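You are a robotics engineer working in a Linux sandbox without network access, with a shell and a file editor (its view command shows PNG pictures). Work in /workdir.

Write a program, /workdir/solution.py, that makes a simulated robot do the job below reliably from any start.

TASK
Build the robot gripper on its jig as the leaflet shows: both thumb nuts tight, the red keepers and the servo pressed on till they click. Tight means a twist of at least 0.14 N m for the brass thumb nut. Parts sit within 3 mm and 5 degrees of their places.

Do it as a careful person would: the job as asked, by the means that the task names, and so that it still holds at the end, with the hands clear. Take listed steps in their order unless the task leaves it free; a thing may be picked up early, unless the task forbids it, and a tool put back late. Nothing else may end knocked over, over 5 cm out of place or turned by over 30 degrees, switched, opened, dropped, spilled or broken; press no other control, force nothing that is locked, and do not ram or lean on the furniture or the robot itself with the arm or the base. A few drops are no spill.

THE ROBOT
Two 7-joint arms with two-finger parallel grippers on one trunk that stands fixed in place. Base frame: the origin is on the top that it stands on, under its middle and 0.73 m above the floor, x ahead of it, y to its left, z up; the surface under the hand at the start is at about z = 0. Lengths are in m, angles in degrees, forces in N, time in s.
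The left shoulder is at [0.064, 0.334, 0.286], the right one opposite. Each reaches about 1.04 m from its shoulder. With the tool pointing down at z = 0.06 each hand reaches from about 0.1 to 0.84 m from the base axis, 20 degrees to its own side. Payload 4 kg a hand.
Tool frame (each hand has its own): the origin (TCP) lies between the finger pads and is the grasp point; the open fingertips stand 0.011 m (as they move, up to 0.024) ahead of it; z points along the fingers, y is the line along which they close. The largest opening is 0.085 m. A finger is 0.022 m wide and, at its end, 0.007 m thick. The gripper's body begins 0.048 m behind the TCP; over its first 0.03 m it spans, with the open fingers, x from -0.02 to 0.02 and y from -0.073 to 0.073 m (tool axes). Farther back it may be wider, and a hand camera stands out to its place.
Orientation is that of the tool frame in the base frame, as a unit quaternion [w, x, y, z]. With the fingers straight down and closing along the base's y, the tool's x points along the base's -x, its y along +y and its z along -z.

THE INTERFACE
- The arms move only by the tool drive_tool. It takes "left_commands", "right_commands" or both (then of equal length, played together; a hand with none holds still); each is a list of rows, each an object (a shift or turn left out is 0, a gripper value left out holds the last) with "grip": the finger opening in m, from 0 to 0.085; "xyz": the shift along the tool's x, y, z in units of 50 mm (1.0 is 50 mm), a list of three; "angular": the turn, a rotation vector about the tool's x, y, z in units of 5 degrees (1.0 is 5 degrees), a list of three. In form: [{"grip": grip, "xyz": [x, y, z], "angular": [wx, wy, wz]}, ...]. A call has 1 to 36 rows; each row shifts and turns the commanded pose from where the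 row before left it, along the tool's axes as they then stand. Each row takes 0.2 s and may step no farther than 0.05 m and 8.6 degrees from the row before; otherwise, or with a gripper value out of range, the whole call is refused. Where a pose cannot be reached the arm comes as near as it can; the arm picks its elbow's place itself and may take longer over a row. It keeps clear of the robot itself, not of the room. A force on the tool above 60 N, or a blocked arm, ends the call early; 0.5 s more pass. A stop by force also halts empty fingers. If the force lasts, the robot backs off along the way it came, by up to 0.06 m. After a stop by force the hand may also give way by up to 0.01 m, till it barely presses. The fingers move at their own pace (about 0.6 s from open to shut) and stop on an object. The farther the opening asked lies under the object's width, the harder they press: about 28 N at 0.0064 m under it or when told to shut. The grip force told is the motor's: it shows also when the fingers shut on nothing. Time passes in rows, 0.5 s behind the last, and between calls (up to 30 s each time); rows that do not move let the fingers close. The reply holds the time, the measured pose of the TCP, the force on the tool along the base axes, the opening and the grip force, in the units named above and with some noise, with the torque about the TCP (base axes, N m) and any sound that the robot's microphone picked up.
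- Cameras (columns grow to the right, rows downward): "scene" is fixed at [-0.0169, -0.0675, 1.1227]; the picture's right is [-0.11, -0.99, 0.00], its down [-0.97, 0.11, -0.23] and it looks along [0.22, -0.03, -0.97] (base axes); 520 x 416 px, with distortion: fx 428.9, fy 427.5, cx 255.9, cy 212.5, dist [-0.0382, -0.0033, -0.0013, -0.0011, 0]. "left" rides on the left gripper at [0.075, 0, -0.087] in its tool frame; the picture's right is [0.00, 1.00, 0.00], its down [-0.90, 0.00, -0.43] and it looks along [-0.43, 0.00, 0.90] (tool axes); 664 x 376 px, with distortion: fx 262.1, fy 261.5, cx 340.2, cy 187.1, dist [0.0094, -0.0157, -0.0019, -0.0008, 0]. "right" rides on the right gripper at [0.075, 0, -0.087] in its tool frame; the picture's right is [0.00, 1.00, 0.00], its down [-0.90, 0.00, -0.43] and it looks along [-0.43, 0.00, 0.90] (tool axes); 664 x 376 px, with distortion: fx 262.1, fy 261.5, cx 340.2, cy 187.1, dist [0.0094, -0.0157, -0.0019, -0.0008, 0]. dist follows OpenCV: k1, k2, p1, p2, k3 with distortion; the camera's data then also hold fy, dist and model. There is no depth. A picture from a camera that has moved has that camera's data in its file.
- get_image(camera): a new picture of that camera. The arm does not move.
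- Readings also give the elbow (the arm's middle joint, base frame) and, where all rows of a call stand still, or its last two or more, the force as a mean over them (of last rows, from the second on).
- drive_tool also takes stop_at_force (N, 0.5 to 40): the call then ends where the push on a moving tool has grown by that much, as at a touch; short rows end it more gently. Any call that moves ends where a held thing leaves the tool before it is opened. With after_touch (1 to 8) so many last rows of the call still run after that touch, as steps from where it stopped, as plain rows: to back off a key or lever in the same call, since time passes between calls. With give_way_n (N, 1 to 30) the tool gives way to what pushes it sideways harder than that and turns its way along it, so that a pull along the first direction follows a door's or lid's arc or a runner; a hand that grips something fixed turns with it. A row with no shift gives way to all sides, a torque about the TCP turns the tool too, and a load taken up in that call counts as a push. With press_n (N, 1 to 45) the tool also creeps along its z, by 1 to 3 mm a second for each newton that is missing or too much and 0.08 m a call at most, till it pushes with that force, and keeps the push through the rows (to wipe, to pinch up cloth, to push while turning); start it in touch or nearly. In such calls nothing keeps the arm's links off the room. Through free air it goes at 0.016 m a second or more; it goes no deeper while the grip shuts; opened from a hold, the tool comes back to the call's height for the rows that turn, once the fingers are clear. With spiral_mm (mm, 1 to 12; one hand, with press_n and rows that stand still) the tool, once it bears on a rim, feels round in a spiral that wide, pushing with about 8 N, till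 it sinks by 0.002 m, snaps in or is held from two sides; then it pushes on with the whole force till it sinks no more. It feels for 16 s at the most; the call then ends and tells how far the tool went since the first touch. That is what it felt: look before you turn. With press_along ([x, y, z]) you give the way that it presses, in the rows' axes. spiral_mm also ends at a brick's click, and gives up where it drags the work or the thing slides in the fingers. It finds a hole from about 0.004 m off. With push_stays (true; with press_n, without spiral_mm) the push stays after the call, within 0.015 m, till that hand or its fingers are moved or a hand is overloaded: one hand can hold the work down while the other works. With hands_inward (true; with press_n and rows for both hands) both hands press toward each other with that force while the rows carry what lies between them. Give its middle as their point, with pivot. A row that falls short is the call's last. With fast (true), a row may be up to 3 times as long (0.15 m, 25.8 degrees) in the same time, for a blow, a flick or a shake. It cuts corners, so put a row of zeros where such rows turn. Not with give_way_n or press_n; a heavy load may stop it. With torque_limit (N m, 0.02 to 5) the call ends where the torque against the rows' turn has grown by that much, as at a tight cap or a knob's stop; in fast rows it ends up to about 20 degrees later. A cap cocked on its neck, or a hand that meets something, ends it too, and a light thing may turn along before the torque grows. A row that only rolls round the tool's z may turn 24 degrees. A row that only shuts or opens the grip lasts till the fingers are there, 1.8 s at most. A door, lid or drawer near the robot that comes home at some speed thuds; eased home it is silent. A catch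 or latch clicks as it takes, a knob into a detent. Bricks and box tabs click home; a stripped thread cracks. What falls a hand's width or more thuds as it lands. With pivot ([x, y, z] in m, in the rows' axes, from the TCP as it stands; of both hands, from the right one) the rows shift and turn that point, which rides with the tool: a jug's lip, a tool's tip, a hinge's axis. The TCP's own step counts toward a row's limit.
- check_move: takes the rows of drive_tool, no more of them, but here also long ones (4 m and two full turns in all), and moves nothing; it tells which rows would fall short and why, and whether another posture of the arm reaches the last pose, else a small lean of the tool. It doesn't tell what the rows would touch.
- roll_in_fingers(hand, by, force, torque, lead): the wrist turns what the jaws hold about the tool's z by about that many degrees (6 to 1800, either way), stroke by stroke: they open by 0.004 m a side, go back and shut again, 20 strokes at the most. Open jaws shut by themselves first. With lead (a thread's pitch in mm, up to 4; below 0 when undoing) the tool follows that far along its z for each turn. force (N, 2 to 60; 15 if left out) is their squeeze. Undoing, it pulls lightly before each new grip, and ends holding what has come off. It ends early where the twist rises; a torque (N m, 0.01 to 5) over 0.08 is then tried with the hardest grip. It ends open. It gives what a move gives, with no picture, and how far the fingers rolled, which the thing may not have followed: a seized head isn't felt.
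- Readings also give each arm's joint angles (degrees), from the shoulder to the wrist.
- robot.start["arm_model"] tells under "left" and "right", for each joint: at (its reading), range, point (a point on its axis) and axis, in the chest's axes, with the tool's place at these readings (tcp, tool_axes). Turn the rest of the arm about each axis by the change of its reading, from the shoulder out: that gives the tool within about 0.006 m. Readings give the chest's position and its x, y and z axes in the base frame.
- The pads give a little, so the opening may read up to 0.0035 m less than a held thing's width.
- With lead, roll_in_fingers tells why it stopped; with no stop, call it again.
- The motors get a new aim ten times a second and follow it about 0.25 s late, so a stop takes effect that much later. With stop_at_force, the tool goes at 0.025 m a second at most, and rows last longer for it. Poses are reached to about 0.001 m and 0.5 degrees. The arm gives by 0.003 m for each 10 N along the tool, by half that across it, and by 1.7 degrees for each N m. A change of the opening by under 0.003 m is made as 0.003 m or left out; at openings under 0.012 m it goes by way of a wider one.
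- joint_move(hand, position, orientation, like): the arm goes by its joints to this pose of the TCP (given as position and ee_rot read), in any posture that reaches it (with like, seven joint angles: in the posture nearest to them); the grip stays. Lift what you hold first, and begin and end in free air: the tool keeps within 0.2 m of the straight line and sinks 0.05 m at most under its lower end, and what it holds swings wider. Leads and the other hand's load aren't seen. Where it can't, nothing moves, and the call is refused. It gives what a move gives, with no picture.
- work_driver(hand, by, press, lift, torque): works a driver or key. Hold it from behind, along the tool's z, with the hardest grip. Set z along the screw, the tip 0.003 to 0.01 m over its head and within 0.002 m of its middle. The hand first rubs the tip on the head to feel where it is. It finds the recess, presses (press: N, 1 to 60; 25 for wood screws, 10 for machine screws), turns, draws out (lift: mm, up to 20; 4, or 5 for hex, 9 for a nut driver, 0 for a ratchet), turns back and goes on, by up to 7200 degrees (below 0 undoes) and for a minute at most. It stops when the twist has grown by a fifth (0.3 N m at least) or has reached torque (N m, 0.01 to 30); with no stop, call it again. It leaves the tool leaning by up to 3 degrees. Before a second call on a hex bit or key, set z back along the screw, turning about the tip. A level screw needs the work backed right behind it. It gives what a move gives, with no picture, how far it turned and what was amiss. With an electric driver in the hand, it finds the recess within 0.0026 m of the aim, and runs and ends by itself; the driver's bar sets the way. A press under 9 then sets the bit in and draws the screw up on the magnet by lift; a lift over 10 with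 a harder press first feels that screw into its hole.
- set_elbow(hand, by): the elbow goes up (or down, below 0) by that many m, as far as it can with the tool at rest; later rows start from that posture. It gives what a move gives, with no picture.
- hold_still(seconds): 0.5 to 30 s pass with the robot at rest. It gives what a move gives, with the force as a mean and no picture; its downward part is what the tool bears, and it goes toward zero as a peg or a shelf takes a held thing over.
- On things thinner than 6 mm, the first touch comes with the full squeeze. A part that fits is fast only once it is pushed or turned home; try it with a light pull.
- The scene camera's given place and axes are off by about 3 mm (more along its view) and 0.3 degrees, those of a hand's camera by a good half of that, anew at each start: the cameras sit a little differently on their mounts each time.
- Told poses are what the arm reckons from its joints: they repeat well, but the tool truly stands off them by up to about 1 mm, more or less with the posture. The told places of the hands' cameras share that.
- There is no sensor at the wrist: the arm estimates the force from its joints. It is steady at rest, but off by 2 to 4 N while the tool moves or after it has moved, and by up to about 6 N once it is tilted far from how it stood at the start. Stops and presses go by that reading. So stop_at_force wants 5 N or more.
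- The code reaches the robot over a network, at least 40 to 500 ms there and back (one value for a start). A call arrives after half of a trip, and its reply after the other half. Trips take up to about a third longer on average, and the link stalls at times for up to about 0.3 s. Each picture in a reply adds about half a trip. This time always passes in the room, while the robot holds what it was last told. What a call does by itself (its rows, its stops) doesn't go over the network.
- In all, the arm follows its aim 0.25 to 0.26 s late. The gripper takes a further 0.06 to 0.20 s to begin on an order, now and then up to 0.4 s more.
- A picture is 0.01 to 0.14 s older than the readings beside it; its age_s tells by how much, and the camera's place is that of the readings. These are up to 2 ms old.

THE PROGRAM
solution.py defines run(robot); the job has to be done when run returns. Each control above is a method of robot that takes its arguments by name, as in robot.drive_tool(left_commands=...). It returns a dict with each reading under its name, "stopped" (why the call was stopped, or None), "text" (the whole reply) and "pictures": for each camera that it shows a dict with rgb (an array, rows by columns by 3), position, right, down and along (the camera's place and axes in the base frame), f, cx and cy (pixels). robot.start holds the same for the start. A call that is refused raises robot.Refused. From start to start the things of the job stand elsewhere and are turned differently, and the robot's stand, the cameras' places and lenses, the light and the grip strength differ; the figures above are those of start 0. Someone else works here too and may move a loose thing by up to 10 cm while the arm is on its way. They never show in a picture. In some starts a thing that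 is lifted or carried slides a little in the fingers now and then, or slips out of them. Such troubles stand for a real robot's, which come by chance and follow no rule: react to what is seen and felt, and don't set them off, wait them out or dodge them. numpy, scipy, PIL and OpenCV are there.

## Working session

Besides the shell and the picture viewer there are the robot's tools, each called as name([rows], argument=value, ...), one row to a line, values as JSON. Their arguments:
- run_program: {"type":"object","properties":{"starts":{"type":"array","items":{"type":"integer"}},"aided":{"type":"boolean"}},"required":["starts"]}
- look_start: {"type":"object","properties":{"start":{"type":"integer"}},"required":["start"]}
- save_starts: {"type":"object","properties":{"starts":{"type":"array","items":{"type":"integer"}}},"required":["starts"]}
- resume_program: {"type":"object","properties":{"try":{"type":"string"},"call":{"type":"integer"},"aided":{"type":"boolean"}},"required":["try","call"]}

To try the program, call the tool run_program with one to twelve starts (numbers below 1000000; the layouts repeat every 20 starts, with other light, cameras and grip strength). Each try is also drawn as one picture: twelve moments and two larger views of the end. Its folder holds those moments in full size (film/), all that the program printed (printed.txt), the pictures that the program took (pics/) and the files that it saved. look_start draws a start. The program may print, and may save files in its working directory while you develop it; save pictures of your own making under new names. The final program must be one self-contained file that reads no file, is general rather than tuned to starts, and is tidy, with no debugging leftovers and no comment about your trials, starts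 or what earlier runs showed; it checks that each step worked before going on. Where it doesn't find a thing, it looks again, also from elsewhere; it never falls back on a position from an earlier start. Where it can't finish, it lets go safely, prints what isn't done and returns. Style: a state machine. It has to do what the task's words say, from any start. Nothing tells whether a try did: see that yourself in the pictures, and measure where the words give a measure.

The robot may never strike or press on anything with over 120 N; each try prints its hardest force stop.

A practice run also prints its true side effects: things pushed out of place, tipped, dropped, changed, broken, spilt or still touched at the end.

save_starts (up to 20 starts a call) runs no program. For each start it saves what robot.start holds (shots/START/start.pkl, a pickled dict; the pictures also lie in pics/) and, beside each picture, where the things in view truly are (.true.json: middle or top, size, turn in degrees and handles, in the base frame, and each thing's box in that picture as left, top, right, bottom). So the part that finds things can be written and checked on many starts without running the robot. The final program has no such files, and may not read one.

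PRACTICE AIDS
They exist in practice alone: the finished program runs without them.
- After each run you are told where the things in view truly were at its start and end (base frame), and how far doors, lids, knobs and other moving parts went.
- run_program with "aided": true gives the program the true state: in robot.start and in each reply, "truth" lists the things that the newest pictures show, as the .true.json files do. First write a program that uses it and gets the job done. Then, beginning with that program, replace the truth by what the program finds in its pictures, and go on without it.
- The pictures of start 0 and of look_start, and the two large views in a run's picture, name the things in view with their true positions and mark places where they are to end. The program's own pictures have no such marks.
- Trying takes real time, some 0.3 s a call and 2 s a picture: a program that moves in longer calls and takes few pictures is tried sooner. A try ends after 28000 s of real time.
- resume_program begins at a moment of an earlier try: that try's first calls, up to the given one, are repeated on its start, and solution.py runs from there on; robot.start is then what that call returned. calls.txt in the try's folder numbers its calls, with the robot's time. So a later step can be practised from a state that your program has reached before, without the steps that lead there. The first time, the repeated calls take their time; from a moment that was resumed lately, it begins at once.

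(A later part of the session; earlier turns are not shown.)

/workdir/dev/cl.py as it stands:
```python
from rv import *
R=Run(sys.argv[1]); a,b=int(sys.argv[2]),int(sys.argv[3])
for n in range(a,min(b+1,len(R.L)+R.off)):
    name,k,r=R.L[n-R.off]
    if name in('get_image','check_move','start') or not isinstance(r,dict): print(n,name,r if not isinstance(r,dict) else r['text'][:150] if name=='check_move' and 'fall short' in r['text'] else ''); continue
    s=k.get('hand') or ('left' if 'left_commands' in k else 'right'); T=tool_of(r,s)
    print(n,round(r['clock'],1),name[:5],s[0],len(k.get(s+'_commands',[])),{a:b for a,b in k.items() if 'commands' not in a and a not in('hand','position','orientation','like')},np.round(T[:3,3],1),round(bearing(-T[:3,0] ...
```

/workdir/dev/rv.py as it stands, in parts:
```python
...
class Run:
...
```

```bash
cd /workdir; cat src/i_machine.py
```

```text
# ---------------------------------------------------------------- the job, as a state machine

class Assembler:
    """Each state is a method that does one thing, checks it and returns the next state.

    survey -> choose -> approach -> grasp -> carry -> align -> insert -> inspect -> press or tighten -> choose
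    A part that lies badly or in the way, or that is held badly, goes by put_aside and lay_down instead.
    A lost part leads to search, a move that goes wrong to recover, and the end is always finish.
    """
    TWISTS = (0.22,) * 5 + (0.19,) * 2 + (0.165,) * 2
    MOST_ATTEMPTS, MOST_SURVEYS, MOST_TROUBLES = 30, 9, 30

    def __init__(self, robot):
        readings = dict(robot.start)
        self.arms = [Arm(robot, side, readings) for side in ("left", "right")]
        self.mishaps = (Interrupted, robot.Refused)
        self.place = Workplace([arm.shoulder for arm in self.arms])
        self.planner = Planner(self.place, self.arms)
        self.arm, self.plan, self.load, self.goal = self.arms[0], None, None, np.eye(4)
        self.surveys, self.troubles, self.attempts = 0, 0, collections.Counter()

    def run(self):
        state = self.survey
        while state:
            log('STATE', state.__name__)  # DEV
            try:
                state = state()
            except self.mishaps as trouble:
                print(f"Trouble in state '{state.__name__}': {trouble}")
                log('TROUBLE', trouble)  # DEV
                self.troubles += 1
                state = self.recover if self.troubles < self.MOST_TROUBLES else self.finish

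    # ------------------------------------------------------------ what several states do

    def travel(self, arm, goal, opening=None):
        """Brings a hand to a pose, with the other arm out of the way."""
        other = self.arms[arm is self.arms[0]]
        if gap(other.tool, other.parking())[0] > 30:
            self.go(other, other.parking())
        self.go(arm, goal, opening)

    def go(self, arm, goal, opening=None):
        self.arm, load = arm, self.load if self.load and arm is self.plan.arm else None
        if load:
            load.pose = arm.tool @ inverse(self.plan.hold)
        routes = self.planner.routes(arm, goal, arm.opening if opening is None else opening, load)
        for i, path in enumerate(itertools.islice(routes, 4)):
            if arm.can_follow(path) or (i == 0 and arm.raise_elbow() and arm.can_follow(path)):
                return arm.move(*path, step=25 if load else 49, opening=opening)
            log('CANNOT FOLLOW')  # DEV
        raise NoWay("the arm finds no way there")

    def views_from(self, stops):
        """Pictures from those of the stops that the arms can get to."""
        views = []
        for arm, tool, opening in stops:
            with contextlib.suppress(NoWay):
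                self.travel(arm, tool, opening)
                views.append(arm.look())
        if not views:
            raise NoWay("there is no place to look from")
        return views

    def sees_load(self, view):
        """Finds in a picture how the part lies between the jaws; tells whether it is seen there."""
        plan = self.plan
        expected = view.tool @ inverse(plan.hold)
        fit = held_fit(plan.part.kind, expected, view, self.place.screens(expected[:3, 3], [plan.part]))
        log_held(plan, fit, expected)  # DEV
        if not plan.arm.grips:
            raise Interrupted(f"the {plan.part.kind.name} has left the hand")
        if fit.score > 0.25:
            plan.part.pose, plan.hold = fit.pose, inverse(fit.pose) @ view.tool
        return fit.score > 0.25

    def let_go(self, play):
        plan = self.plan
        plan.part.pose, self.load = plan.arm.tool @ inverse(plan.hold), None
        plan.arm.grip(min(plan.width + 2 * play, WIDEST))
        plan.arm.move(backed(plan.arm.tool, 12), backed(plan.arm.tool, 45))

    # ------------------------------------------------------------ states: finding the next part

    def survey(self):
        """Sweeps both hand cameras over the table, along another line each time."""
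        ahead, aside = ((340, 0), (280, 90), (380, -70))[self.surveys % 3]
        self.surveys += 1
        stops = []
        for arm in self.arms:
            for yaw, y in ((90, -80), (90, 170), (90, 420), (-90, 670), (-90, 420), (-90, 170)):
                camera = pose((ahead, arm.sign * (y + aside), 320), tool_down(arm.sign * yaw))
                stops.append((arm, camera @ pose(-CAMERA_PLACE), WIDEST))
        views = self.views_from(stops)
        if self.place.jig.pose is None and not self.place.find_bench(views):
            return self.choose
        self.place.refresh(views)
        self.place.find_parts(views)
        return self.survey if self.place.missing() and self.surveys == 1 else self.choose

    def choose(self):
        """Takes the next step of the leaflet."""
        checkpoint(self)  # DEV
        part = self.place.next_part()
        self.attempts[part] += 1
        if part is None or self.attempts[part] > self.MOST_ATTEMPTS:
            return self.finish
        if any(other.just_lost for other in self.place.parts):
            return self.search
        if part.pose is None:
            return self.survey if self.surveys < self.MOST_SURVEYS else self.finish
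        if part.mounted:
            return self.inspect
        self.plan = self.planner.plan_for(part)
        if self.plan is None:
            log('NO PLAN', part.kind.name)  # DEV
            part.lose()
            return self.search
        return self.approach

    def search(self):
        """Looks round the place where a lost part was last seen, and then over the whole table."""
        part = next(part for part in self.place.parts if part.just_lost)
        part.just_lost = False
        views = self.views_from(self.planner.vantages(apply(part.former, part.shape.centre)))
        self.place.refresh(views)
        self.place.find_parts(views)
        log_part(part)  # DEV
        return self.survey if part.pose is None and self.surveys < self.MOST_SURVEYS else self.choose

    def approach(self):
        """Looks at the part from two places close by, and plans again on what that shows."""
        place, part, self.goal = self.place, self.plan.part, self.plan.pick
        log_plan(self.plan)  # DEV
        views = self.views_from(self.planner.lookouts(self.plan))
        place.refit(part, views)
        measured = part.pose is not None
        place.refresh(views, [part])
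        place.find_parts(views)
        log_part(part)  # DEV
        wanted = place.next_part()
        self.plan = self.planner.plan_for(wanted) if measured and wanted.pose is not None else None
        if self.plan is None or self.plan.part is not part:
            return self.choose
        distance, twist = gap(self.arm.tool, backed(self.plan.pick))
        return self.grasp if (distance < 45 and twist < 35) or self.attempts[wanted] % 3 == 0 else self.choose

    # ------------------------------------------------------------ states: handling it

    def grasp(self):
        """Lowers the open jaws round the part, shuts them, sees that they have it and lifts it."""
        plan = self.plan
        arm, self.goal = plan.arm, plan.pick
        log_plan(plan)  # DEV
        hover = backed(self.goal)
        if max(gap(arm.tool, hover)) > 10:
            self.travel(arm, hover)
        arm.move(hover, opening=plan.opening)
        if arm.feel(self.goal, 8) < 2:
            arm.grip(0)
            log('closed', arm.opening, plan.width, gap(arm.tool, self.goal), arm.read('gripper_force'))  # DEV
            plan.hold = inverse(plan.part.pose) @ arm.tool
            if arm.grips and -6 < arm.opening - plan.width < 3 and self.sees_load(arm.look()):
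                self.load = plan.part
                if arm.feel(shifted(arm.tool, 14 * Z), 20, 7) < 4:
                    return self.carry if plan.mounting else self.put_aside
                self.load = None
        log('GRASP FAILED', gap(arm.tool, self.goal))  # DEV
        self.planner.failures.append((arm, self.goal))
        arm.move(hover, step=23, opening=max(plan.opening, min(arm.opening + 6 * arm.grips, WIDEST)))
        return self.choose

    def carry(self):
        """Brings the part over its seat."""
        plan = self.plan
        self.goal = plan.target @ plan.hold
        self.travel(plan.arm, shifted(self.goal, (plan.part.kind.entry + 10) * Z))
        return self.align

    def put_aside(self):
        """Brings the part over a free spot on the table."""
        plan = self.plan
        for _, target in itertools.islice(self.planner.free_spots(plan), 15):
            plan.target, self.goal = target, target @ plan.hold
            with contextlib.suppress(NoWay):
                self.travel(plan.arm, shifted(self.goal, 25 * Z))
                return self.lay_down
        raise NoWay("there is no free spot on the table")

    def lay_down(self):
        """Sets the part on the table, lets it go and sees how it has come to rest."""
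        plan, place = self.plan, self.place
        arm, part = plan.arm, plan.part
        self.sees_load(arm.look())
        meant, landing = Body(part.shape, plan.target), Body(part.shape, self.goal @ inverse(plan.hold))
        if np.abs(landing.cloud - meant.cloud).max() > 6 and plan.misses < 5:
            plan.misses += 1
            return self.put_aside
        arm.feel(shifted(self.goal, (meant.cloud[:, 2].min() - landing.cloud[:, 2].min()) * Z), 6, 4)
        self.let_go(8)
        part.places_left.append(plan.origin)
        place.refit(part, self.views_from(self.planner.lookouts(plan)[-1:]))
        log_part(part)  # DEV
        return self.choose

    # ------------------------------------------------------------ states: mounting it

    def align(self):
        """Lines the part up over its pins, by one picture that shows both."""
        plan, place = self.plan, self.place
        arm, entry = plan.arm, plan.part.kind.entry
        for _ in range(4):
            view = arm.look()
            if not (self.sees_load(view) and self.planner.can_mount(plan)):
                break
            self.goal = place.jig_in(view) @ inverse(place.jig.pose) @ plan.target @ plan.hold
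            self.goal = aim_error(self)  # DEV
            hover = shifted(self.goal, (entry + 10) * Z)
            if max(gap(arm.tool, hover)) < 4:
                arm.settle(shifted(self.goal, (entry + 2.5) * Z))
                return self.insert
            arm.move(hover, step=20)
        return self.put_aside

    def insert(self):
        """Lowers the part over its pins, feeling round for them if it does not go down at once."""
        plan = self.plan
        arm, kind = plan.arm, plan.part.kind
        for hand in self.arms:
            hand.clicked = False
        rise = arm.feel(shifted(self.goal, -3 * Z), 8, 4) - 3
        log('short', kind.name, rise, arm.tool[:3, 3] - self.goal[:3, 3], gap(arm.tool, self.goal)[1], arm.read('force'))  # DEV
        if rise > kind.standing + SEATED:
            arm.push(8, [{}] * 3, spiral_mm=4)
            log('SPIRAL', arm.tool[:3, 3] - self.goal[:3, 3], gap(arm.tool, self.goal)[1], arm.read('force'))  # DEV
            rise = arm.tool[2, 3] - self.goal[2, 3]
        plan.misses += rise > kind.standing + SEATED
        if rise < kind.standing + SEATED or (plan.misses > 1 and rise < kind.entry - 4):
            plan.part.mounted = True
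            self.let_go(RELEASE_GAP)
            return self.inspect
        log('MISS')  # DEV
        arm.move(shifted(arm.tool, (kind.entry + 10 - rise) * Z), step=8)
        return self.align if plan.misses < 3 else self.put_aside

    def inspect(self):
        """Sees in a picture, or else in two, whether the part sits on its pins and how high."""
        place, part = self.place, self.place.next_part()
        arm, tool = self.planner.overhead(part)
        self.goal, views = tool, self.views_from([(arm, tool, WIDEST)])
        seat = place.jig_in(views[0]) @ part.seat
        if not place.refit_seated(part, seat, views[0]):
            place.refit(part, self.views_from([(arm, tool @ pose((0, y, -15)), WIDEST) for y in (-50, 50, 0)]))
            log('SECOND LOOK', part.rise_over(seat)); log_part(part)  # DEV
        rise = part.rise_over(seat)
        part.mounted, part.driven = rise < part.kind.standing + SEATED, part.driven and rise < SEATED
        if not part.mounted:
            return self.choose
        part.pose, self.goal = place.jig.pose @ part.seat, pose(apply(seat, part.shape.centre * [1, 1, 0]), tool[:3, :3])
        part.fixed = part.driven or part.kind.fixing == "set"
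        return self.choose if part.fixed else self.tighten if part.kind.round else self.press

    def press(self):
        """Pushes the part home with the shut fingertips, till it clicks or is felt to have sunk."""
        arm, part = self.arm, self.place.next_part()
        home = shifted(self.goal, (part.shape.high[2] + fingertip(0)) * Z)

        def touch():
            arm.move(shifted(home, 9 * Z), step=20, opening=0)
            return arm.feel(shifted(home, -6 * Z), 6, 4)

        height = touch()
        for force in (32, 44):
            if not part.fixed:
                arm.push(force, [{}] * 10)
                log('pressed', height - 6, arm.tool[:3, 3] - home[:3, 3])  # DEV
                part.fixed = any(hand.clicked for hand in self.arms) or height - touch() > 1
        arm.move(shifted(home, 30 * Z), step=20)
        return self.choose if part.fixed else self.reject

    def reject(self):
        """A part that sits on its pins but does not go home is the wrong way round, and has to come off again."""
        part = self.place.next_part()
        part.pose, part.mounted = part.pose @ part.kind.reversal, False
        return self.choose

    def tighten(self):
        """Runs the nut down its stud, with the fingertips just over the servo's pocket, till it is twice found tight."""
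        arm, part = self.arm, self.place.next_part()
        grip, stops = shifted(self.goal, (8.7 + fingertip(20)) * Z), 0
        arm.move(shifted(grip, 22 * Z), step=20, opening=30)
        arm.settle(shifted(grip, 16 * Z))
        for twist in self.TWISTS:
            if stops == 2 or arm.opening < 15 or arm.feel(pose(grip[:3, 3], arm.tool[:3, :3]), 8) > 3:
                break
            reply = arm.call("roll_in_fingers", hand=arm.side, by=720, torque=twist, lead=0.2)
            stops = stops + 1 if "torque" in str(reply["stopped"]) else 0
            log('rolled', arm.tool[:3, 3] - grip[:3, 3], angle(arm.tool[:3, 2], -Z), arm.opening, arm.read('force'), arm.read('moment'), nut_truth(arm, part))  # DEV
        part.driven = stops == 2
        arm.move(shifted(arm.tool, 30 * Z), step=20, opening=30 if arm.grips else None)
        return self.choose

    # ------------------------------------------------------------ states: trouble and the end

    def recover(self):
        """Finds out whether the hand still has its part, and lifts it clear."""
        arm = self.arm
        arm.drive([{}, {}])
        if self.load and not self.plan.arm.grips:
            self.load.pose = self.plan.arm.tool @ inverse(self.plan.hold)
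            self.load.lose()
            self.load = None
        else:
            self.planner.failures.append((arm, self.goal))
        if arm.grips and not self.load:
            arm.grip(min(arm.opening + 8, WIDEST))
        if arm.tool[2, 3] < 105:
            arm.feel(pose((*arm.tool[:2, 3], 110), arm.tool[:3, :3]), 20)
        return self.put_aside if self.load else self.choose

    def finish(self):
        """Sets down what is still held, takes both hands clear and tells what is not done."""
        if self.load:
            with contextlib.suppress(*self.mishaps):
                arm = self.plan.arm
                arm.feel(pose((*arm.tool[:2, 3], 20), arm.tool[:3, :3]), 6)
                self.let_go(RELEASE_GAP)
        for arm in self.arms:
            with contextlib.suppress(*self.mishaps):
                self.go(arm, arm.parking())
        undone = [part.kind.name for part in self.place.parts if not part.fixed]
        print("Not done: " + ", ".join(undone) if undone else "The gripper is built.")


def run(robot):
    Assembler(robot).run()
```

```bash
cd /workdir; cat src/c2_kinds.py src/c0_gripper.py; cat dev/lg.sh; cat dev/sim.py; cat dev/rv.py
```

```text
class Kind:
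    """A sort of part: its shape, the marks that give it away, and how it may lie and be held.

    A mark is the colour of a patch and its radius.
    A grip is a point, the line along which the jaws close there, and a cost.
    `entry` is how far above its seat the part first meets a pin, and `standing` how far above it
    the part comes to rest before it is pressed or screwed home. It fits its seat in so many `ways`.
    The `reversal` is the turn that is easily overlooked in a picture. A key is a small feature
    that gives it away; on a `plain` part nothing does, since its top and underside look alike.
    """

    def __init__(self, name, solids, marks, grips, entry, ways=1, fixing="set", key=None):
        self.name, self.shape, self.grips, self.entry, self.fixing = name, Shape(solids), grips, entry, fixing
        self.marks, self.key = {TINTS.index(tint): radius for tint, radius in marks.items()}, key
        self.round, self.standing = fixing == "screw", {"set": 0.0, "press": 1.5, "screw": 6.0}[fixing]
        self.likenesses, self.plain = [flat_pose(0, 0, 0, 360 * i / ways) for i in range(ways)], ways == 2
        self.reversal = turned(np.eye(4), turn(Z if ways == 1 else X, 180), (solids[0].z0 + solids[0].z1) / 2 * Z)
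        self.ups = [Z, Y] if self.plain else [Z, Y, -Z] if self.round else [Z, Y, -Y, -Z]
        self.lean = bearing((self.shape.high - self.shape.low)[::-1]) / 2

    def facing(self, frame, direction=Z):
        """Of the poses that look just like this one, the one whose top comes nearest to a direction."""
        return frame @ self.reversal if self.plain and frame[:3, 2] @ direction < 0 else frame


def across(y, z, places, yaw=90, cost=0.0):
    """Grips along a part; the farther from the first place, the dearer."""
    return [(np.array([x, y, z], float), turn(Z, yaw) @ X, cost + abs(x - places[0]) / 8) for x in places]


def flatwise(y, z, places):
    """Grips on the top and the underside, for a part that lies on its side."""
    return [(point, Z, cost) for point, _, cost in across(y, z, places, cost=6)]


def leaflet_steps():
    """The parts in the order of the leaflet, each with its seat in the jig's frame."""
    palm = Kind("palm plate", palm_solids(), {"bright": 78, "white": 78}, across(0, 6, (0, -15, 15, -30, 30)), 8)
    link = Kind("orange link", bar_solids(CRANK, 6.25, "orange"), {"orange": 32},
                across(0, 4.5, (0, -7, 7, -14, 14, -21, 21, -28, 28)) + across(0, 4.5, [0], 0, 6)
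                + flatwise(0, 4.5, (0, -15, 15)), 17.5, 2)
    keeper = Kind("red keeper", bar_solids(PIN_SPAN, 7.5, "red"), {"red": 25},
                  across(0, 4.5, (0, -6, 6, -12, 12, -18, 18)) + across(0, 4.5, [0], 0, 6)
                  + flatwise(0, 4.5, (0, -12, 12)), 8.5, 2, "press")
    stub = Kind("wrist stub", stub_solids(), {"white": 45, "metal": 64}, across(0, 4.75, (-48, -37, -60, -25, -104)), 30)
    cover = Kind("cover plate", cover_solids(), {"bright": 78, "white": 78},
                 across(0, 4, (-24, -37, -50)) + across(3.4, 4, [23], cost=2), 20.5)
    nut = Kind("thumb nut", nut_solids(), {"brass": 15},
               [across(0, 8.5, [0], yaw)[0] for yaw in range(0, 180, 15)] + flatwise(0, 7, [0]),
               12.5, 24, "screw", Shape([Solid(circle(0, 0, 7), 0, 3.2, "brass")], spacing=0.7))
    servo = Kind("servo", servo_solids(), {"black": 32, "blue": 20, "white": 15},
                 across(0, 26, (0, -8, 8)) + across(0, 25, [0], 0, 6) + flatwise(0, 18, [-6]), 7.5,
                 fixing="press", key=Shape(servo_solids()[-1:], spacing=0.7))
    fingers, gears = {}, {}
    for side, tint, teeth, first in ((-1, "blue", 6, 88.85), (1, "yellow", 5, 170)):
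        grips = (across(-1.3 * side, 6, [43], 90 - 5 * side) + across(0, 6, [17], cost=3)
                 + across(0, 21, [PIN_SPAN / 2], 0, 8) + flatwise(-1.3 * side, 6, [47]))
        fingers[side] = Kind(f"{tint}-dot finger", finger_solids(side, tint), {"bright": 56, "white": 56}, grips, 8)
        gears[side] = Kind(f"{tint} gear arm", gear_solids(teeth, first, tint, side > 0), {tint: 40},
                           across(0, 4.5, (27, 33, 40, 48)) + across(0, 4.5, [19], 0, 8) + flatwise(0, 4.5, (0, 27)), 17.5)
    return ([(palm, flat_pose(PALM_X, 0, 0, 0))]
            + [(fingers[side], finger_seat(side)) for side in (-1, 1)]
            + [(link, flat_pose(PALM_X + 50, 9 * side, 12, side * CRANK_YAW) @ pose((CRANK / 2, 0, 0)))
               for side in (-1, 1)]
            + [(gears[side], flat_pose(PALM_X + 22, 16 * side, 12, side * CRANK_YAW)) for side in (-1, 1)]
            + [(stub, flat_pose(PALM_X, 0, 12, 0))]
            + [(keeper, finger_seat(side) @ pose((PIN_SPAN / 2, 0, 21))) for side in (-1, 1)]
            + [(cover, flat_pose(PALM_X, 0, 21.5, 0))]
            + [(nut, flat_pose(PALM_X + x, y, 29.5, 0)) for x, y in STUDS]
            + [(servo, flat_pose(PALM_X + 22, 6, 29.5, 90))])


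class Body:
    """A thing in the room, with its pose where that is known."""

    def __init__(self, shape, frame=None):
        self.shape, self.pose = shape, frame

    @property
    def cloud(self):
        return apply(self.pose, self.shape.cloud)

    @property
    def centre(self):
        return apply(self.pose, self.shape.centre)


class Part(Body):
    """A part of the kit: `mounted` on its pins, `driven` home by a click or a twist, `fixed` once that is seen."""

    def __init__(self, kind, seat):
        super().__init__(kind.shape)
        self.kind, self.seat, self.former, self.places_left = kind, seat, None, []
        self.mounted = self.driven = self.fixed = self.just_lost = False

    def lose(self):
        self.former, self.pose, self.just_lost = self.pose, None, True

    def found_at(self, frame):
        """Takes on a measured pose. Where that leaves open which face is the top, it has toppled the way it went."""
        former = self.former if self.pose is None else self.pose
        top, way = former[:3, 2], apply(frame, self.shape.centre) - apply(former, self.shape.centre)
        self.pose = self.kind.facing(frame, top + 0.5 * np.cross(unit(np.cross(Z, way)), top))
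        self.just_lost = False

    def rise_over(self, seat):
        """How high the part stands over a seat; infinite unless it is in line with it."""
        if self.pose is None:
            return np.inf
        offset = self.centre - apply(seat, self.shape.centre)
        twists = [gap(self.pose @ likeness, seat)[1] for likeness in self.kind.likenesses]
        twist = tilt(self.pose) if self.kind.round else min(twists)
        return offset[2] if np.hypot(*offset[:2]) < 3 and twist < 5 else np.inf


# ---------------------------------------------------------------- the robot's hand

TINTS = ("green", "red", "orange", "yellow", "brass", "blue", "white", "bright", "black", "grey", "metal")
CAMERA_PLACE = np.array([75.0, 0.0, -87.0])
WIDEST = 85.0
FINGER_BOXES = 9


def fingertip(opening):
    """How far the fingertips stand ahead of the TCP: they swing on links as the jaws close."""
    return float(np.sqrt(57.5 ** 2 - (opening / 2 - 5.5) ** 2) - 33)


def gripper_boxes(opening, closing_to=None):
    """The hand as boxes in the tool frame; with `closing_to`, the fingers sweep to that opening."""
    outer = opening / 2
    inner = outer if closing_to is None else closing_to / 2
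    tip = fingertip(2 * inner)
    finger = [((-11, inner, tip - 7), (11, outer + 7, tip)),
              ((-11.5, inner, tip - 38), (11.5, outer + 12.5, tip - 6)),
              ((-15, inner - 3, tip - 56), (15, outer + 32, tip - 36)),
              ((-20, inner - 5, -98), (20, 63 + outer / 4, tip - 50))]
    boxes = []
    for low, high in finger:
        boxes += [(low, high), ((low[0], -high[1], low[2]), (high[0], -low[1], high[2]))]
    boxes += [((-20, -40, -98), (20, 40, -48)), ((-40, -40, -330), (40, 40, -98)),
              ((38, -16, -125), (101, 16, -79)), ((-58, -18, -119), (-28, 18, -79)),
              ((30, -48, -166), (82, 48, -139))]
    return np.array(boxes, float)


def box_corners(boxes):
    return np.where(np.array(list(itertools.product((0, 1), repeat=3))), boxes[:, 1:], boxes[:, :1])


def padded(boxes, margin):
    """The hand's boxes with a margin round them, a wider one behind the fingers."""
    margins = np.full((len(boxes), 1, 3), float(margin))
    margins[6:] += 3
    margins[:4, :, 2] *= 0.75
    return boxes + margins * [[-1], [1]]


def headroom(tool, boxes, cloud):
    """How far the boxes can go on along the tool's z before they meet the cloud or the table."""
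    room = apply(tool, box_corners(boxes))[..., 2].min() / max(-tool[2, 2], 0.05)
    x, y, z = apply(inverse(tool), cloud).T
    low, high = boxes[:, 0].min(0), boxes[:, 1].max(0)
    near = (x > low[0]) & (x < high[0]) & (y > low[1]) & (y < high[1]) & (z > low[2])
    x, y, z = x[near], y[near], z[near]
    for low, high in boxes:
        room = min(room, z[(x > low[0]) & (x < high[0]) & (y > low[1]) & (y < high[1])].min(initial=1e9) - high[2])
    return room
# sh dev/lg.sh RUN from to
awk -v a=$2 -v b=$3 '$1>=a && $1<=b' /workdir/runs/$1/log.txt | grep -v "STATE\| near \|  jig\|  room\|touch\"\|closed\|rolled" | uniq -f2 | sed 's/; the commanded pose is now the measured one//g; s/  */ /g' | cut -c1-${4:-170}
from rv import *
from det import SH
from types import SimpleNamespace as NS
def machine(run,n,W=None):
    "an Assembler with the state of a run at call n (parts as at the last checkpoint)"
    R=Run(run); W=R.world(n,W or Workplace(SH)); m=Assembler.__new__(Assembler); rd=dict(R.rd[n-R.off])
    m.arms=[Arm(NS(start=R.rd[0]),s,rd) for s in('left','right')]
    for a in m.arms: a.camera_error=R.hands[a.side].camera_error
    m.place=W; m.planner=Planner(W,m.arms); return R,m
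def culprits(W,tool,boxes,but=()):
    out=[]
    for b in W.bodies(but):
        c=b.cloud; c=c[c[:,2]>1]
        if len(c):
            h=[headroom(shifted(tool,500*Z),bx[None],c+500*Z) for bx in boxes]
            if min(h)<=0: out.append((getattr(getattr(b,'kind',None),'name',None) or [k for k,v in W.__dict__.items() if v is b][0],int(np.argmin(h)),round(min(h))))
    return out
def plot(W,extra=(),z=3):
    t=W.table; a=np.zeros((*t.SIZE,3),np.uint8); a[t.bare]=(60,120,70)
    for b,c in [(W.trays,(110,110,110)),(W.rests,(160,160,160)),(W.jig,(140,140,170)),(W.leaflet,(250,250,250)),(W.trunk,(90,90,200))]+[(p,(255,160,0)) for p in W.parts]:
        if b.pose is not None: a[t.cells(b.cloud)]=c
    for p in extra: a[t.cells(np.atleast_2d(p))]=(255,0,255)
    a=cv2.resize(a[::-1,::-1],None,fx=z,fy=z,interpolation=0)
    for y in range(-900,1000,100): cv2.putText(a,str(y),(int((1000-y)/4*z)-12,12),0,.4,(255,255,0))
    for x in range(0,900,100): cv2.putText(a,str(x),(0,int((900-x)/4*z)+4),0,.4,(255,255,0))
    return a
from env import *
def calls(run):
    f=open(f'/workdir/runs/{run}/calls.pkl','rb'); L=[]
    while True:
        try: L.append(pickle.load(f))
        except EOFError: return L
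def tool_of(r,s): return pose(1000*np.array(r[s+'_position']),Rotation.from_quat(np.roll(r[s+'_ee_rot'],-1)).as_matrix())
class Run:
    def __init__(s,run):
        s.run=run; s.L=calls(run); s.hands={k:FakeHand(k) for k in('left','right')}; s.rd=[]; rd={}
        for name,k,r in s.L:
            if isinstance(r,dict): rd={**rd,**r}
            s.rd.append(rd)
        s.cks=sorted(int(f.split('ck')[-1][:-4]) for f in glob.glob(f'/workdir/runs/{run}/ck*.pkl'))
        s.lines=open(f'/workdir/runs/{run}/log.txt').read().splitlines(); s.off=int(s.lines[0].split()[0])
        s.pics=[i+s.off for i,c in enumerate(s.L) if c[0]=='get_image']
    def state(s,n): return [l.split()[3] for l in s.lines if ' STATE ' in l and int(l.split()[0])<n][-1]
    def ck(s,n): return load(f'/workdir/runs/{s.run}/ck{max([c for c in s.cks if c<n] or s.cks[:1])}.pkl')
    def world(s,n,W):
        d=s.ck(n)
        for p,q in zip(W.parts,d['parts']): p.pose,p.mounted,p.fixed=q
        W.jig.pose=W.trays.pose=W.rests.pose=d['jig']; W.leaflet.pose=d['leaflet']; W.wall.pose=d['wall']; W.table=TableMap.__new__(TableMap); W.table.__dict__=d['plan']
        for h,e in zip(s.hands.values(),d['err']): h.camera_error=e
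        return W
    def view(s,n):
        i=n-s.off; name,k,r=s.L[i]; side=k['camera']; h=s.hands[side]; h.tool=tool_of(s.rd[i],side); h.opening=float(np.clip(1000*s.rd[i][side+'_opening'],0,85))
        d=dict(r['pictures'][side]); F=sorted(glob.glob(f'/workdir/runs/{s.run}/pics/*.png'),key=lambda f:int(os.path.basename(f).split('_')[0])); f=F[len(F)-len(s.pics)+s.pics.index(n)]; assert side in f
        d['rgb']=cv2.imread(f)[:,:,::-1]; v=View(d,h); v.name=f'{n}{side[0]}'; v.truth=r.get('truth'); return v
```

```bash
cd /workdir; wc -l runs/018_start30/log.txt runs/018_start37/log.txt; grep -n "TROUBLE\|yellow gear" runs/018_start30/log.txt | cut -c1-260 | head -50
```

```text
  2055 runs/018_start30/log.txt
   915 runs/018_start37/log.txt
  2970 total
34:55 102s TROUBLE there is no place to look from
164:224 398s TROUBLE there is no place to look from
178:230 407s TROUBLE there is no place to look from
208:270 476s TROUBLE stopped in row 3 (left hand): the arm was blocked (hand on something outside); the commanded pose is now the measured one
301:339 602s TROUBLE the arm finds no way there
341:367 641s TROUBLE the arm finds no way there
381:395 674s TROUBLE the arm finds no way there
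421:423 708s TROUBLE the arm finds no way there
461:451 743s TROUBLE the arm finds no way there
501:479 780s TROUBLE the arm finds no way there
649:594 981s TROUBLE the arm finds no way there
689:622 1013s TROUBLE the arm finds no way there
729:650 1046s TROUBLE the arm finds no way there
769:678 1081s TROUBLE the arm finds no way there
809:706 1114s TROUBLE the arm finds no way there
878:751 1160s TROUBLE the arm finds no way there
918:779 1196s TROUBLE the arm finds no way there
968:813 1232s TROUBLE the arm finds no way there
1054:872 1335s plan yellow gear arm right mount cost 13.47 w 13.01 17.41 hold [27.3  0.   6. ] [-0.17  0.   -0.98] at [ 330. -175.   35.] roll 56 to [312. 120.  50.] 79
1076:886 1348s TROUBLE there is no place to look from
1081:887 1350s plan yellow gear arm right move cost 13.96 w 72.05 84.05 hold [18.4  1.   2.3] [ 0.    0.4  -0.91] at [ 341. -189.   26.] roll 38 to [ 358. -388.   20.] -5
1084:893 1361s part yellow gear arm ([ 339.3 -189.    15.2] tilt 25.13) score 0.79 (true-est [ 0.7 -1.   0.8] tilt 26)
1087:893 1361s plan yellow gear arm right move cost 12.93 w 22.71 34.71 hold [21.3  1.3  3. ] [ 0.41  0.39 -0.82] at [ 339. -195.   32.] roll 26 to [ 372. -379.   32.] 58
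1090:899 1382s part yellow gear arm ([ 342.  -187.8   16.4] tilt 25.44) score 0.72 (true-est [-2.  -2.2 -0.4] tilt 26)
1092:899 1382s plan yellow gear arm right move cost 12.90 w 72.05 84.05 hold [18.4  0.9  2.6] [ 0.    0.43 -0.9 ] at [ 342. -187.   26.] roll 37 to [ 358. -388.   20.] -5
1110:915 1410s part yellow gear arm ([ 355.4 -389.1   10.9] tilt 44.33) score 0.49 (true-est [ 3.6 -1.9 -2.9] tilt 0)
1113:915 1410s plan yellow gear arm right move cost 15.35 w 72.05 84.05 hold [18.4  2.8  1.6] [ 0.    0.7  -0.72] at [ 356. -389.   19.] roll -12 to [ 455. -367.   20.] 21
1116:921 1420s part yellow gear arm ([ 359.9 -388.7    8. ] tilt 0.00) score 0.79 (true-est [-0.9 -2.3 -0. ] tilt 0)
1119:921 1420s plan yellow gear arm right mount cost 5.06 w 13.01 25.01 hold [27.  0.  4.] [ 0.  0. -1.] at [ 358. -380.   28.] roll 83 to [309. 122.  48.] -84
1122:927 1428s part yellow gear arm ([ 361.5 -388.8    8. ] tilt 0.00) score 0.77 (true-est [-2.5 -2.2 -0. ] tilt 0)
1124:927 1428s plan yellow gear arm right mount cost 4.41 w 13.01 25.01 hold [27.  0.  4.] [ 0.  0. -1.] at [ 360. -380.   28.] roll 84 to [309. 122.  48.] -84
1143:938 1439s TROUBLE the arm finds no way there
1156:949 1456s part yellow gear arm ([ 463.6 -375.3    8. ] tilt 0.00) score 0.77 (true-est [-2.6 -1.7 -0. ] tilt 0)
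1159:949 1456s plan yellow gear arm right mount cost 4.98 w 13.01 25.01 hold [27.  0.  4.] [ 0.  0. -1.] at [ 462. -367.   28.] roll -95 to [309. 122.  48.] 96
1162:955 1465s part yellow gear arm ([ 461.  -377.1    8. ] tilt 0.00) score 0.76 (true-est [ 0.   0.1 -0. ] tilt 0)
1164:955 1465s plan yellow gear arm right mount cost 3.79 w 13.01 25.01 hold [27.  0.  4.] [ 0.  0. -1.] at [ 459. -369.   28.] roll -96 to [309. 122.  48.] 96
1183:966 1478s TROUBLE the arm finds no way there
1196:977 1495s part yellow gear arm ([ 536.6 -316.4    8. ] tilt 0.00) score 0.72 (true-est [-0.6 -0.6 -0. ] tilt 0)
1199:977 1495s plan yellow gear arm right mount cost 5.25 w 13.00 25.00 hold [40. -0.  4.] [ 0.  0. -1.] at [ 540. -295.   28.] roll -71 to [319. 115.  48.] 95
1202:983 1499s part yellow gear arm ([ 536.2 -317.1    8. ] tilt 0.00) score 0.75 (true-est [-0.2  0.1 -0. ] tilt 0)
1204:983 1499s plan yellow gear arm right mount cost 5.24 w 13.00 25.00 hold [40. -0.  4.] [ 0.  0. -1.] at [ 540. -296.   28.] roll -71 to [319. 115.  48.] 95
1223:994 1511s TROUBLE the arm finds no way there
1236:1005 1528s part yellow gear arm ([ 536.5 -435.6    8. ] tilt 0.00) score 0.72 (true-est [-0.5 -0.4 -0. ] tilt 0)
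1239:1005 1528s plan yellow gear arm right mount cost 6.54 w 13.00 25.00 hold [40. -0.  4.] [ 0.  0. -1.] at [ 540. -414.   28.] roll 95 to [319. 115.  48.] -85
1242:1011 1537s part yellow gear arm ([ 538.6 -434.5    8. ] tilt 0.00) score 0.80 (true-est [-2.6 -1.5 -0. ] tilt 0)
1244:1011 1537s plan yellow gear arm right mount cost 5.33 w 13.00 25.00 hold [40. -0.  4.] [ 0.  0. -1.] at [ 542. -413.   28.] roll 95 to [319. 115.  48.] -85
1263:1022 1550s TROUBLE the arm finds no way there
1276:1033 1566s part yellow gear arm ([ 439.6 -447.7    8. ] tilt 0.00) score 0.79 (true-est [-2.6 -1.3 -0. ] tilt 0)
1279:1033 1566s plan yellow gear arm right mount cost 9.56 w 13.01 25.01 hold [28.4  0.   8.3] [-0.34  0.   -0.94] at [ 442. -429.   31.] roll -45 to [317. 117.  51.] 64
1283:1040 1578s part yellow gear arm ([ 436.7 -449.3    8. ] tilt 0.00) score 0.75 (true-est [ 0.3  0.3 -0. ] tilt 0)
```

```bash
cd /workdir; sh dev/lg.sh 018_start30 0 370 200 | head -90; cd dev; python3 - 018_start30 327 340 < cl.py | cut -c1-520
```

```text
24 41s ! check_move {'right hand would fall short': 'row 29, 30 (row 29: joint 1 at its end (1 is at the shoulder); short by 0.022 m and 7.0 degrees; another posture of the arm reaches the last pose)'
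25 42s ! set_elbow {'right hand out of reach, approached as far as the arm can': 'row 1'}
25 42s CANNOT FOLLOW
26 42s ! check_move {'right hand would fall short': 'row 29, 30 (row 29: joint 1 at its end (1 is at the shoulder); short by 0.022 m and 7.0 degrees; another posture of the arm reaches the last pose)'
26 42s CANNOT FOLLOW
27 42s ! check_move {'right hand would fall short': 'row 29, 30 (row 29: joint 1 at its end (1 is at the shoulder); short by 0.013 m and 3.0 degrees; another posture of the arm reaches the last pose)'
27 42s CANNOT FOLLOW
28 42s ! check_move {'right hand would fall short': 'row 29, 30 (row 29: joint 1 at its end (1 is at the shoulder); short by 0.023 m and 7.0 degrees; another posture of the arm reaches the last pose)'
28 42s CANNOT FOLLOW
44 68s plan wrist stub right move cost 8.09 w 24.00 36.00 hold [-47.9 0. 4.4] [ 0.2 -0. -0.98] at [271. 157. 37.] roll 45 to [404. 153. 35.] -30
45 68s ! check_move {'right hand would fall short': 'row 5, 6, 7, 8, 9, 10, 11, 12, 13, 14, 15 (row 5: joint 1 at its end (1 is at the shoulder); short by 0.014 m and 6.0 degrees; another posture of t
46 99s ! set_elbow {'right hand out of reach, approached as far as the arm can': 'row 1'}
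47 99s ! check_move {'right hand would fall short': 'row 5, 6, 7, 8, 9, 10, 11, 12, 13, 14, 15 (row 5: joint 1 at its end (1 is at the shoulder); short by 0.016 m and 8.0 degrees; another posture of t
47 99s CANNOT FOLLOW
48 99s ! check_move {'right hand would fall short': 'row 5, 6, 7, 8, 9, 10, 11, 12, 13, 14, 15, 16 (row 5: joint 1 at its end (1 is at the shoulder); short by 0.016 m and 8.0 degrees; another posture 
48 99s CANNOT FOLLOW
49 99s ! check_move {'right hand would fall short': 'row 8, 9, 10, 11, 12, 13, 14, 16, 17, 18 (row 8: joint 1 at its end (1 is at the shoulder); short by 0.014 m and 8.0 degrees; another posture of th
49 99s CANNOT FOLLOW
50 99s ! check_move {'right hand would fall short': 'row 6, 7, 8, 9, 10, 11, 12, 13, 14, 15, 16 (row 6: joint 1 at its end (1 is at the shoulder); short by 0.015 m and 8.0 degrees; another posture of 
50 99s CANNOT FOLLOW
51 99s ! check_move {'right hand would fall short': 'row 4, 5, 6, 7, 8, 9, 10, 11, 12, 13, 14, 15 (row 4: joint 1 at its end (1 is at the shoulder); short by 0.014 m and 6.0 degrees; another posture o
52 102s ! set_elbow {'right hand out of reach, approached as far as the arm can': 'row 1'}
52 102s CANNOT FOLLOW
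53 102s ! check_move {'right hand would fall short': 'row 4, 5, 6, 7, 8, 9, 10, 11, 12, 13, 14, 15, 16 (row 4: joint 1 at its end (1 is at the shoulder); short by 0.014 m and 6.0 degrees; another post
53 102s CANNOT FOLLOW
54 102s ! check_move {'right hand would fall short': 'row 6, 7, 8, 9, 10, 11, 12, 13, 14, 19 (row 6: joint 1 at its end (1 is at the shoulder); short by 0.007 m and 4.0 degrees; another posture of the
54 102s CANNOT FOLLOW
55 102s ! check_move {'right hand would fall short': 'row 5, 6, 7, 8, 9, 10, 11, 12, 13, 14, 15, 16 (row 5: joint 1 at its end (1 is at the shoulder); short by 0.013 m and 5.0 degrees; another posture
55 102s CANNOT FOLLOW
55 102s TROUBLE there is no place to look from
56 104s plan wrist stub left move cost 8.42 w 24.00 36.00 hold [-47.9 0. 4.4] [ 0.2 -0. -0.98] at [271. 157. 37.] roll -10 to [404. 165. 35.] -76
64 120s part wrist stub ([282.9 159.2 18.7] tilt 6.27) score 0.59 (true-est [ 0.1 -0.2 -0.7] tilt 5)
64 120s plan wrist stub left move cost 6.46 w 24.00 36.00 hold [-47. 0. 0.9] [ 0.25 -0. -0.97] at [271. 157. 37.] roll -15 to [404. 165. 31.] -65
68 132s held 0.59 d [ 0.18 -0.26 0.49] rot [ 3.01 0.16 -0.56] open 23.90
72 142s held 0.59 d [-0.17 -0.07 0.05] rot [ 0.68 -0.05 -0.11] open 23.90
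78 150s part wrist stub ([ 501.7 -232.9 10.9] tilt 10.07) score 0.58 (true-est [-0.7 -0.1 -0.9] tilt 12)
78 150s plan servo left move cost 5.70 w 19.80 31.80 hold [-0.4 -0. 22. ] [-0.11 -0. -0.99] at [254. 67. 57.] roll 21 to [392. 274. 50.] 102
84 160s part servo ([253.8 68.7 27.8] tilt 5.67) score 0.56 (true-est [-0.8 0.3 -0.8] tilt 7)
84 160s plan servo left move cost 3.90 w 19.80 31.80 hold [-0.4 -0. 22. ] [-0.1 -0. -1. ] at [254. 68. 57.] roll 24 to [392. 274. 50.] 99
88 170s held 0.48 d [-0.27 -0.84 0.35] rot [ 0.38 -0.25 -0.29] open 20.00
92 178s held 0.61 d [-0.61 0.3 0.5 ] rot [-0.12 -0.65 0.1 ] open 20.00
98 185s part servo ([390. 268. 21.1] tilt 7.90) score 0.68 (true-est [-0. 0. -2.1] tilt 7)
98 185s plan cover plate left move cost 10.05 w 28.00 40.00 hold [-23.1 0. 2.1] [ 0.41 -0. -0.91] at [238. 257. 36.] roll -10 to [421. 112. 30.] -52
104 195s part cover plate ([207.4 250.2 18.3] tilt 5.25) score 0.60 (true-est [-0.4 -0.2 -1.3] tilt 5)
104 195s plan cover plate left move cost 9.17 w 28.00 40.00 hold [-22.3 0. 0.4] [ 0.43 0. -0.91] at [238. 257. 35.] roll -4 to [421. 111. 28.] -50
108 206s held 0.57 d [-0.07 -0.93 0.71] rot [ 0.34 -0.22 -0.32] open 28.10
112 214s held 0.56 d [-0.42 0.32 -0.05] rot [-0.08 -0.08 0.05] open 28.10
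118 222s part cover plate ([415.3 77.1 8.3] tilt 3.47) score 0.49 (true-est [ 0.7 1.9 -0.3] tilt 0)
118 222s plan palm plate left move cost 20.51 w 56.00 68.00 hold [ 0.6 -0. 2.8] [ 0.17 -0. -0.98] at [250. 467. 34.] roll 21 to [323. 679. 23.] 50
124 232s part palm plate ([247.2 468.5 33. ] tilt 0.00) score 0.79 (true-est [-0.2 -0.5 -0. ] tilt 0)
124 232s plan palm plate left move cost 19.23 w 56.00 68.00 hold [ 0.6 -0. 2.6] [ 0.17 -0. -0.98] at [250. 468. 34.] roll 21 to [323. 679. 23.] 50
128 242s held 0.69 d [-0.2 -0.09 -0.25] rot [-0.32 0.13 -0.02] open 56.00
132 249s held 0.76 d [-0.08 0.21 0.03] rot [ 0.03 -0.03 -0.04] open 56.00
138 257s part palm plate ([320.7 679.5 21. ] tilt 0.00) score 0.76 (true-est [-0.7 -0.5 -0. ] tilt 0)
138 257s plan palm plate left mount cost 4.34 w 56.00 68.00 hold [-0.5 0. 2.9] [-0.17 0. -0.98] at [318. 680. 22.] roll -85 to [270. 157. 30.] 26
145 269s part palm plate ([320.4 679.3 21. ] tilt 0.00) score 0.75 (true-est [-0.4 -0.3 -0. ] tilt 0)
145 269s plan palm plate left mount cost 3.41 w 56.00 68.00 hold [-0.5 0. 2.9] [-0.17 0. -0.98] at [318. 680. 22.] roll -85 to [270. 157. 30.] 26
149 276s held 0.70 d [-0.67 -0.08 -0.49] rot [-0.25 -0.04 0.07] open 56.00
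154 292s held 0.64 d [-0.42 -0.2 -0.16] rot [ 0.35 0.06 -0.14] open 56.00
158 298s short palm plate 0.51 [-0.08 0.21 0.52] 0.37 [-0.3 0.1 -0.8]
163 303s inspect palm plate 0.80 [0.06 0.16 1.57] [-0.25 -0.08 0.34] (true-est [-0.6 -0.1 0.7] tilt 0)
163 303s plan blue-dot finger left move cost 4.48 w 18.38 30.38 hold [42.8 1.2 2. ] [-0.04 -0. -1. ] at [484. 493. 28.] roll 8 to [392. 659. 27.] 43
169 312s part blue-dot finger ([482.9 490.2 17.1] tilt 2.12) score 0.69 (true-est [ 0.1 -0.2 -0.1] tilt 3)
169 312s plan blue-dot finger left mount cost 13.31 w 18.10 30.10 hold [17. -0. 1.2] [ 0. 0. -1.] at [510. 498. 27.] roll 12 to [219. 94. 34.] -160
175 321s held 0.54 d [-0.18 0.04 0.7 ] rot [-0.69 -0.13 0.15] open 18.00
180 333s held 0.53 d [-0.69 -0.28 -0.43] rot [ 0.27 -0.1 0.14] open 18.00
184 339s short blue-dot finger 0.15 [-0.51 0.1 0.17] 0.48 [0.6 0.6 0.6]
189 346s inspect blue-dot finger 0.65 [ 0.02 0.36 -0.28] [ 0.39 0.11 -0.14] (true-est [-0.5 0.5 0.3] tilt 0)
189 346s plan yellow-dot finger left move cost 43.54 w 12.00 24.00 hold [45. -4.8 6. ] [-0.49 -0.87 -0. ] at [264. 339. 36.] roll -1 to [147. 646. 34.] 17
195 356s part yellow-dot finger ([260.6 326.6 14.4] tilt 88.33) score 0.66 (true-est [-0.6 -0.6 -0.4] tilt 87)
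195 356s plan yellow-dot finger left move cost 42.55 w 12.00 24.00 hold [45.6 -5.1 6. ] [-0.34 -0.94 0. ] at [261. 338. 38.] roll -3 to [144. 644. 36.] 21
201 367s held 0.39 d [-0.54 -0.84 0.21] rot [-0.91 -0.14 0.4 ] open 12.10
205 375s held 0.36 d [-0.61 -0.1 0.03] rot [ 0.2 -0.27 0.04] open 12.10
211 383s part yellow-dot finger ([139.1 631.9 15. ] tilt 92.56) score 0.65 (true-est [-1.1 -1.9 -5. ] tilt 90)
211 383s plan yellow-dot finger left move cost 39.35 w 12.00 24.00 hold [46.6 -5.3 6. ] [-0.09 -1. -0. ] at [138. 640. 39.] roll 38 to [236. 690. 37.] 28
217 389s part yellow-dot finger ([137.6 630.8 14.1] tilt 89.25) score 0.67 (true-est [ 0.4 -0.8 -4.1] tilt 90)
217 389s plan yellow-dot finger right move cost 32.88 w 34.61 46.61 hold [14.4 -1.4 18.6] [-0. -0.49 -0.87] at [123. 594. 26.] roll -97 to [154. 170. 39.] 45
220 396s ! check_move {'right hand would fall short': 'row 22, 23, 24, 25, 26, 27, 28, 29, 30 (row 22: joint 1 at its end (1 is at the shoulder); short by 0.035 m and 14.0 degrees; another posture of 
221 398s ! set_elbow {'right hand out of reach, approached as far as the arm can': 'row 1'}
221 398s CANNOT FOLLOW
222 398s ! check_move {'right hand would fall short': 'row 22, 23, 24, 25, 26, 27, 28, 29, 30 (row 22: joint 1 at its end (1 is at the shoulder); short by 0.013 m and 5.0 degrees; another posture of t
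222 398s CANNOT FOLLOW
223 398s ! check_move {'right hand would fall short': 'row 22, 23, 24, 25, 26, 27, 28, 29, 30 (row 22: joint 1 at its end (1 is at the shoulder); short by 0.036 m and 15.0 degrees; another posture of 
223 398s CANNOT FOLLOW
224 398s ! check_move {'right hand would fall short': 'row 22, 23, 24, 25, 26, 27, 28, 29, 30 (row 22: joint 1 at its end (1 is at the shoulder); short by 0.011 m and 4.0 degrees; another posture of t
224 398s CANNOT FOLLOW
224 398s TROUBLE there is no place to look from
225 403s plan yellow-dot finger right move cost 36.88 w 34.61 46.61 hold [14.4 -1.4 18.6] [-0. -0.49 -0.87] at [123. 594. 26.] roll -97 to [154. 170. 39.] 45
226 403s ! check_move {'right hand would fall short': 'row 22, 23, 24, 25, 26, 27, 28, 29, 30 (row 22: joint 1 at its end (1 is at the shoulder); short by 0.036 m and 15.0 degrees; another posture of 
227 407s ! set_elbow {'right hand out of reach, approached as far as the arm can': 'row 1'}
327 590.5 drive r 3 {} [ 367.8 -377.1   86.3] 90.2 F [-0.4, 1.3, 0.8] M [-0.21, -0.12, 0.04] o 84.8 0.1   
328 get_image 
329 593.8 drive r 3 {} [ 370.9 -376.2   84.8] 90.2 F [-0.3, 1.1, 0.5] M [-0.24, -0.12, 0.11] o 24.5 0.1   
330 597.0 drive r 12 {'stop_at_force': 8} [ 370.6 -376.4   26.6] 90.2 F [-0.4, -0.4, 0.6] M [-0.08, -0.18, 0.06] o 24.5 0.0   
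331 598.3 drive r 2 {} [ 370.3 -376.3   26.4] 90.2 F [1.2, 0.0, 1.6] M [-0.14, 0.16, 0.11] o 12.4 37.7   
332 get_image 
333 600.3 drive r 3 {'stop_at_force': 20} [ 370.7 -377.2   40.7] 90.2 F [-0.3, -1.4, 0.6] M [0.2, -0.01, -0.03] o 12.4 38.6   
334 check_move right hand would fall short: row 12, 13, 14, 15, 16, 17, 18 (row 12: joint 1 at its end (1 is at the shoulder); short by 0.005 m and 1.0 degrees; anot
335 602.0 set_e r 0 {'by': 0.3} [ 370.8 -377.    40.5] 90.2 F [0.2, -1.1, 0.5] M [0.24, 0.05, 0.08] o 12.4 37.8   
336 check_move right hand would fall short: row 12, 13, 14, 15, 16, 17, 18 (row 12: joint 1 at its end (1 is at the shoulder); short by 0.005 m and 1.0 degrees; anot
337 check_move right hand would fall short: row 13, 14, 15, 16, 17, 18, 19 (row 13: joint 1 at its end (1 is at the shoulder); short by 0.012 m and 3.0 degrees; anot
338 check_move right hand would fall short: row 13, 14, 15, 16, 17, 18 (row 13: joint 1 at its end (1 is at the shoulder); short by 0.027 m and 6.0 degrees; another 
339 check_move right hand would fall short: row 13, 14, 15, 16, 17, 18, 19 (row 13: joint 1 at its end (1 is at the shoulder); short by 0.005 m and 1.0 degrees; anot
340 604.5 drive r 2 {} [ 370.6 -377.1   40.4] 90.2 F [0.1, -1.1, 0.5] M [0.24, 0.04, 0.08] o 12.4 37.8   
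```

```bash
cd /workdir/dev; cat > jq.py <<'E'
from rv import *
import sys
R=Run(sys.argv[1]); side=sys.argv[2]; a,b=int(sys.argv[3]),int(sys.argv[4])
if a==0:
    m=R.rd[0]['arm_model'][side]
    for k in m: print(k,np.round(m[k],3).tolist())
last=None
for i in range(a,min(b,len(R.rd))):
    q=np.array(R.rd[i][side+'_joint angles'])
    if last is None or np.abs(q-last).max()>(float(sys.argv[5]) if len(sys.argv)>5 else 5):
        print(i,R.L[i][0][:8],np.round(1000*np.array(R.rd[i][side+'_position'])),q.round().astype(int).tolist(),np.round(1000*np.array(R.rd[i][side+'_elbow']))); last=q
E
python3 - 018_start30 right 0 345 < jq.py;  python3 - 018_start30 left 0 20 < jq.py
```

```text
at [112.77, -40.58, 76.63, 103.18, 39.17, 88.41, 138.57]
range [[-175.0, 175.0], [-126.0, 126.0], [-175.0, 175.0], [2.0, 145.0], [-175.0, 175.0], [-117.0, 117.0], [-175.0, 175.0]]
point [[0.06, -0.33, -0.128], [0.065, -0.328, 0.0], [0.124, -0.452, 0.16], [0.174, -0.574, 0.324], [0.327, -0.432, 0.322], [0.406, -0.362, 0.319], [0.406, -0.362, 0.152]]
axis [[0.0, 0.0, 1.0], [-0.922, -0.387, 0.0], [-0.252, 0.6, -0.759], [-0.499, 0.592, 0.633], [-0.75, -0.661, 0.027], [-0.661, 0.75, 0.002], [0.001, -0.002, 1.0]]
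at [17.46, 22.42, -21.92, 76.09, 8.22, 83.03, 141.13]
range [[-175.0, 175.0], [-126.0, 126.0], [-175.0, 175.0], [2.0, 145.0], [-175.0, 175.0], [-117.0, 117.0], [-175.0, 175.0]]
point [[0.06, 0.33, -0.128], [0.062, 0.335, 0.0], [0.14, 0.317, 0.194], [0.213, 0.288, 0.39], [0.37, 0.153, 0.366], [0.452, 0.087, 0.353], [0.452, 0.087, 0.185]]
axis [[0.0, 0.0, -1.0], [0.3, 0.954, 0.0], [0.364, -0.114, 0.924], [0.608, 0.781, -0.142], [0.773, -0.623, -0.121], [0.628, 0.779, -0.0], [-0.0, -0.0, -1.0]]Traceback (most recent call last):
  File "<stdin>", line 6, in <module>
    return _wrapfunc(a, 'round', decimals=decimals, out=out)
    return _wrapit(obj, method, *args, **kwds)
    result = getattr(arr, method)(*args, **kwds)
numpy._core._exceptions._UFuncOutputCastingError: Cannot cast ufunc 'multiply' output from dtype('float64') to dtype('bool') with casting rule 'same_kind'
Traceback (most recent call last):
  File "<stdin>", line 6, in <module>
numpy._core._exceptions._UFuncOutputCastingError: Cannot cast ufunc 'multiply' output from dtype('float64') to dtype('bool') with casting rule 'same_kind'
```

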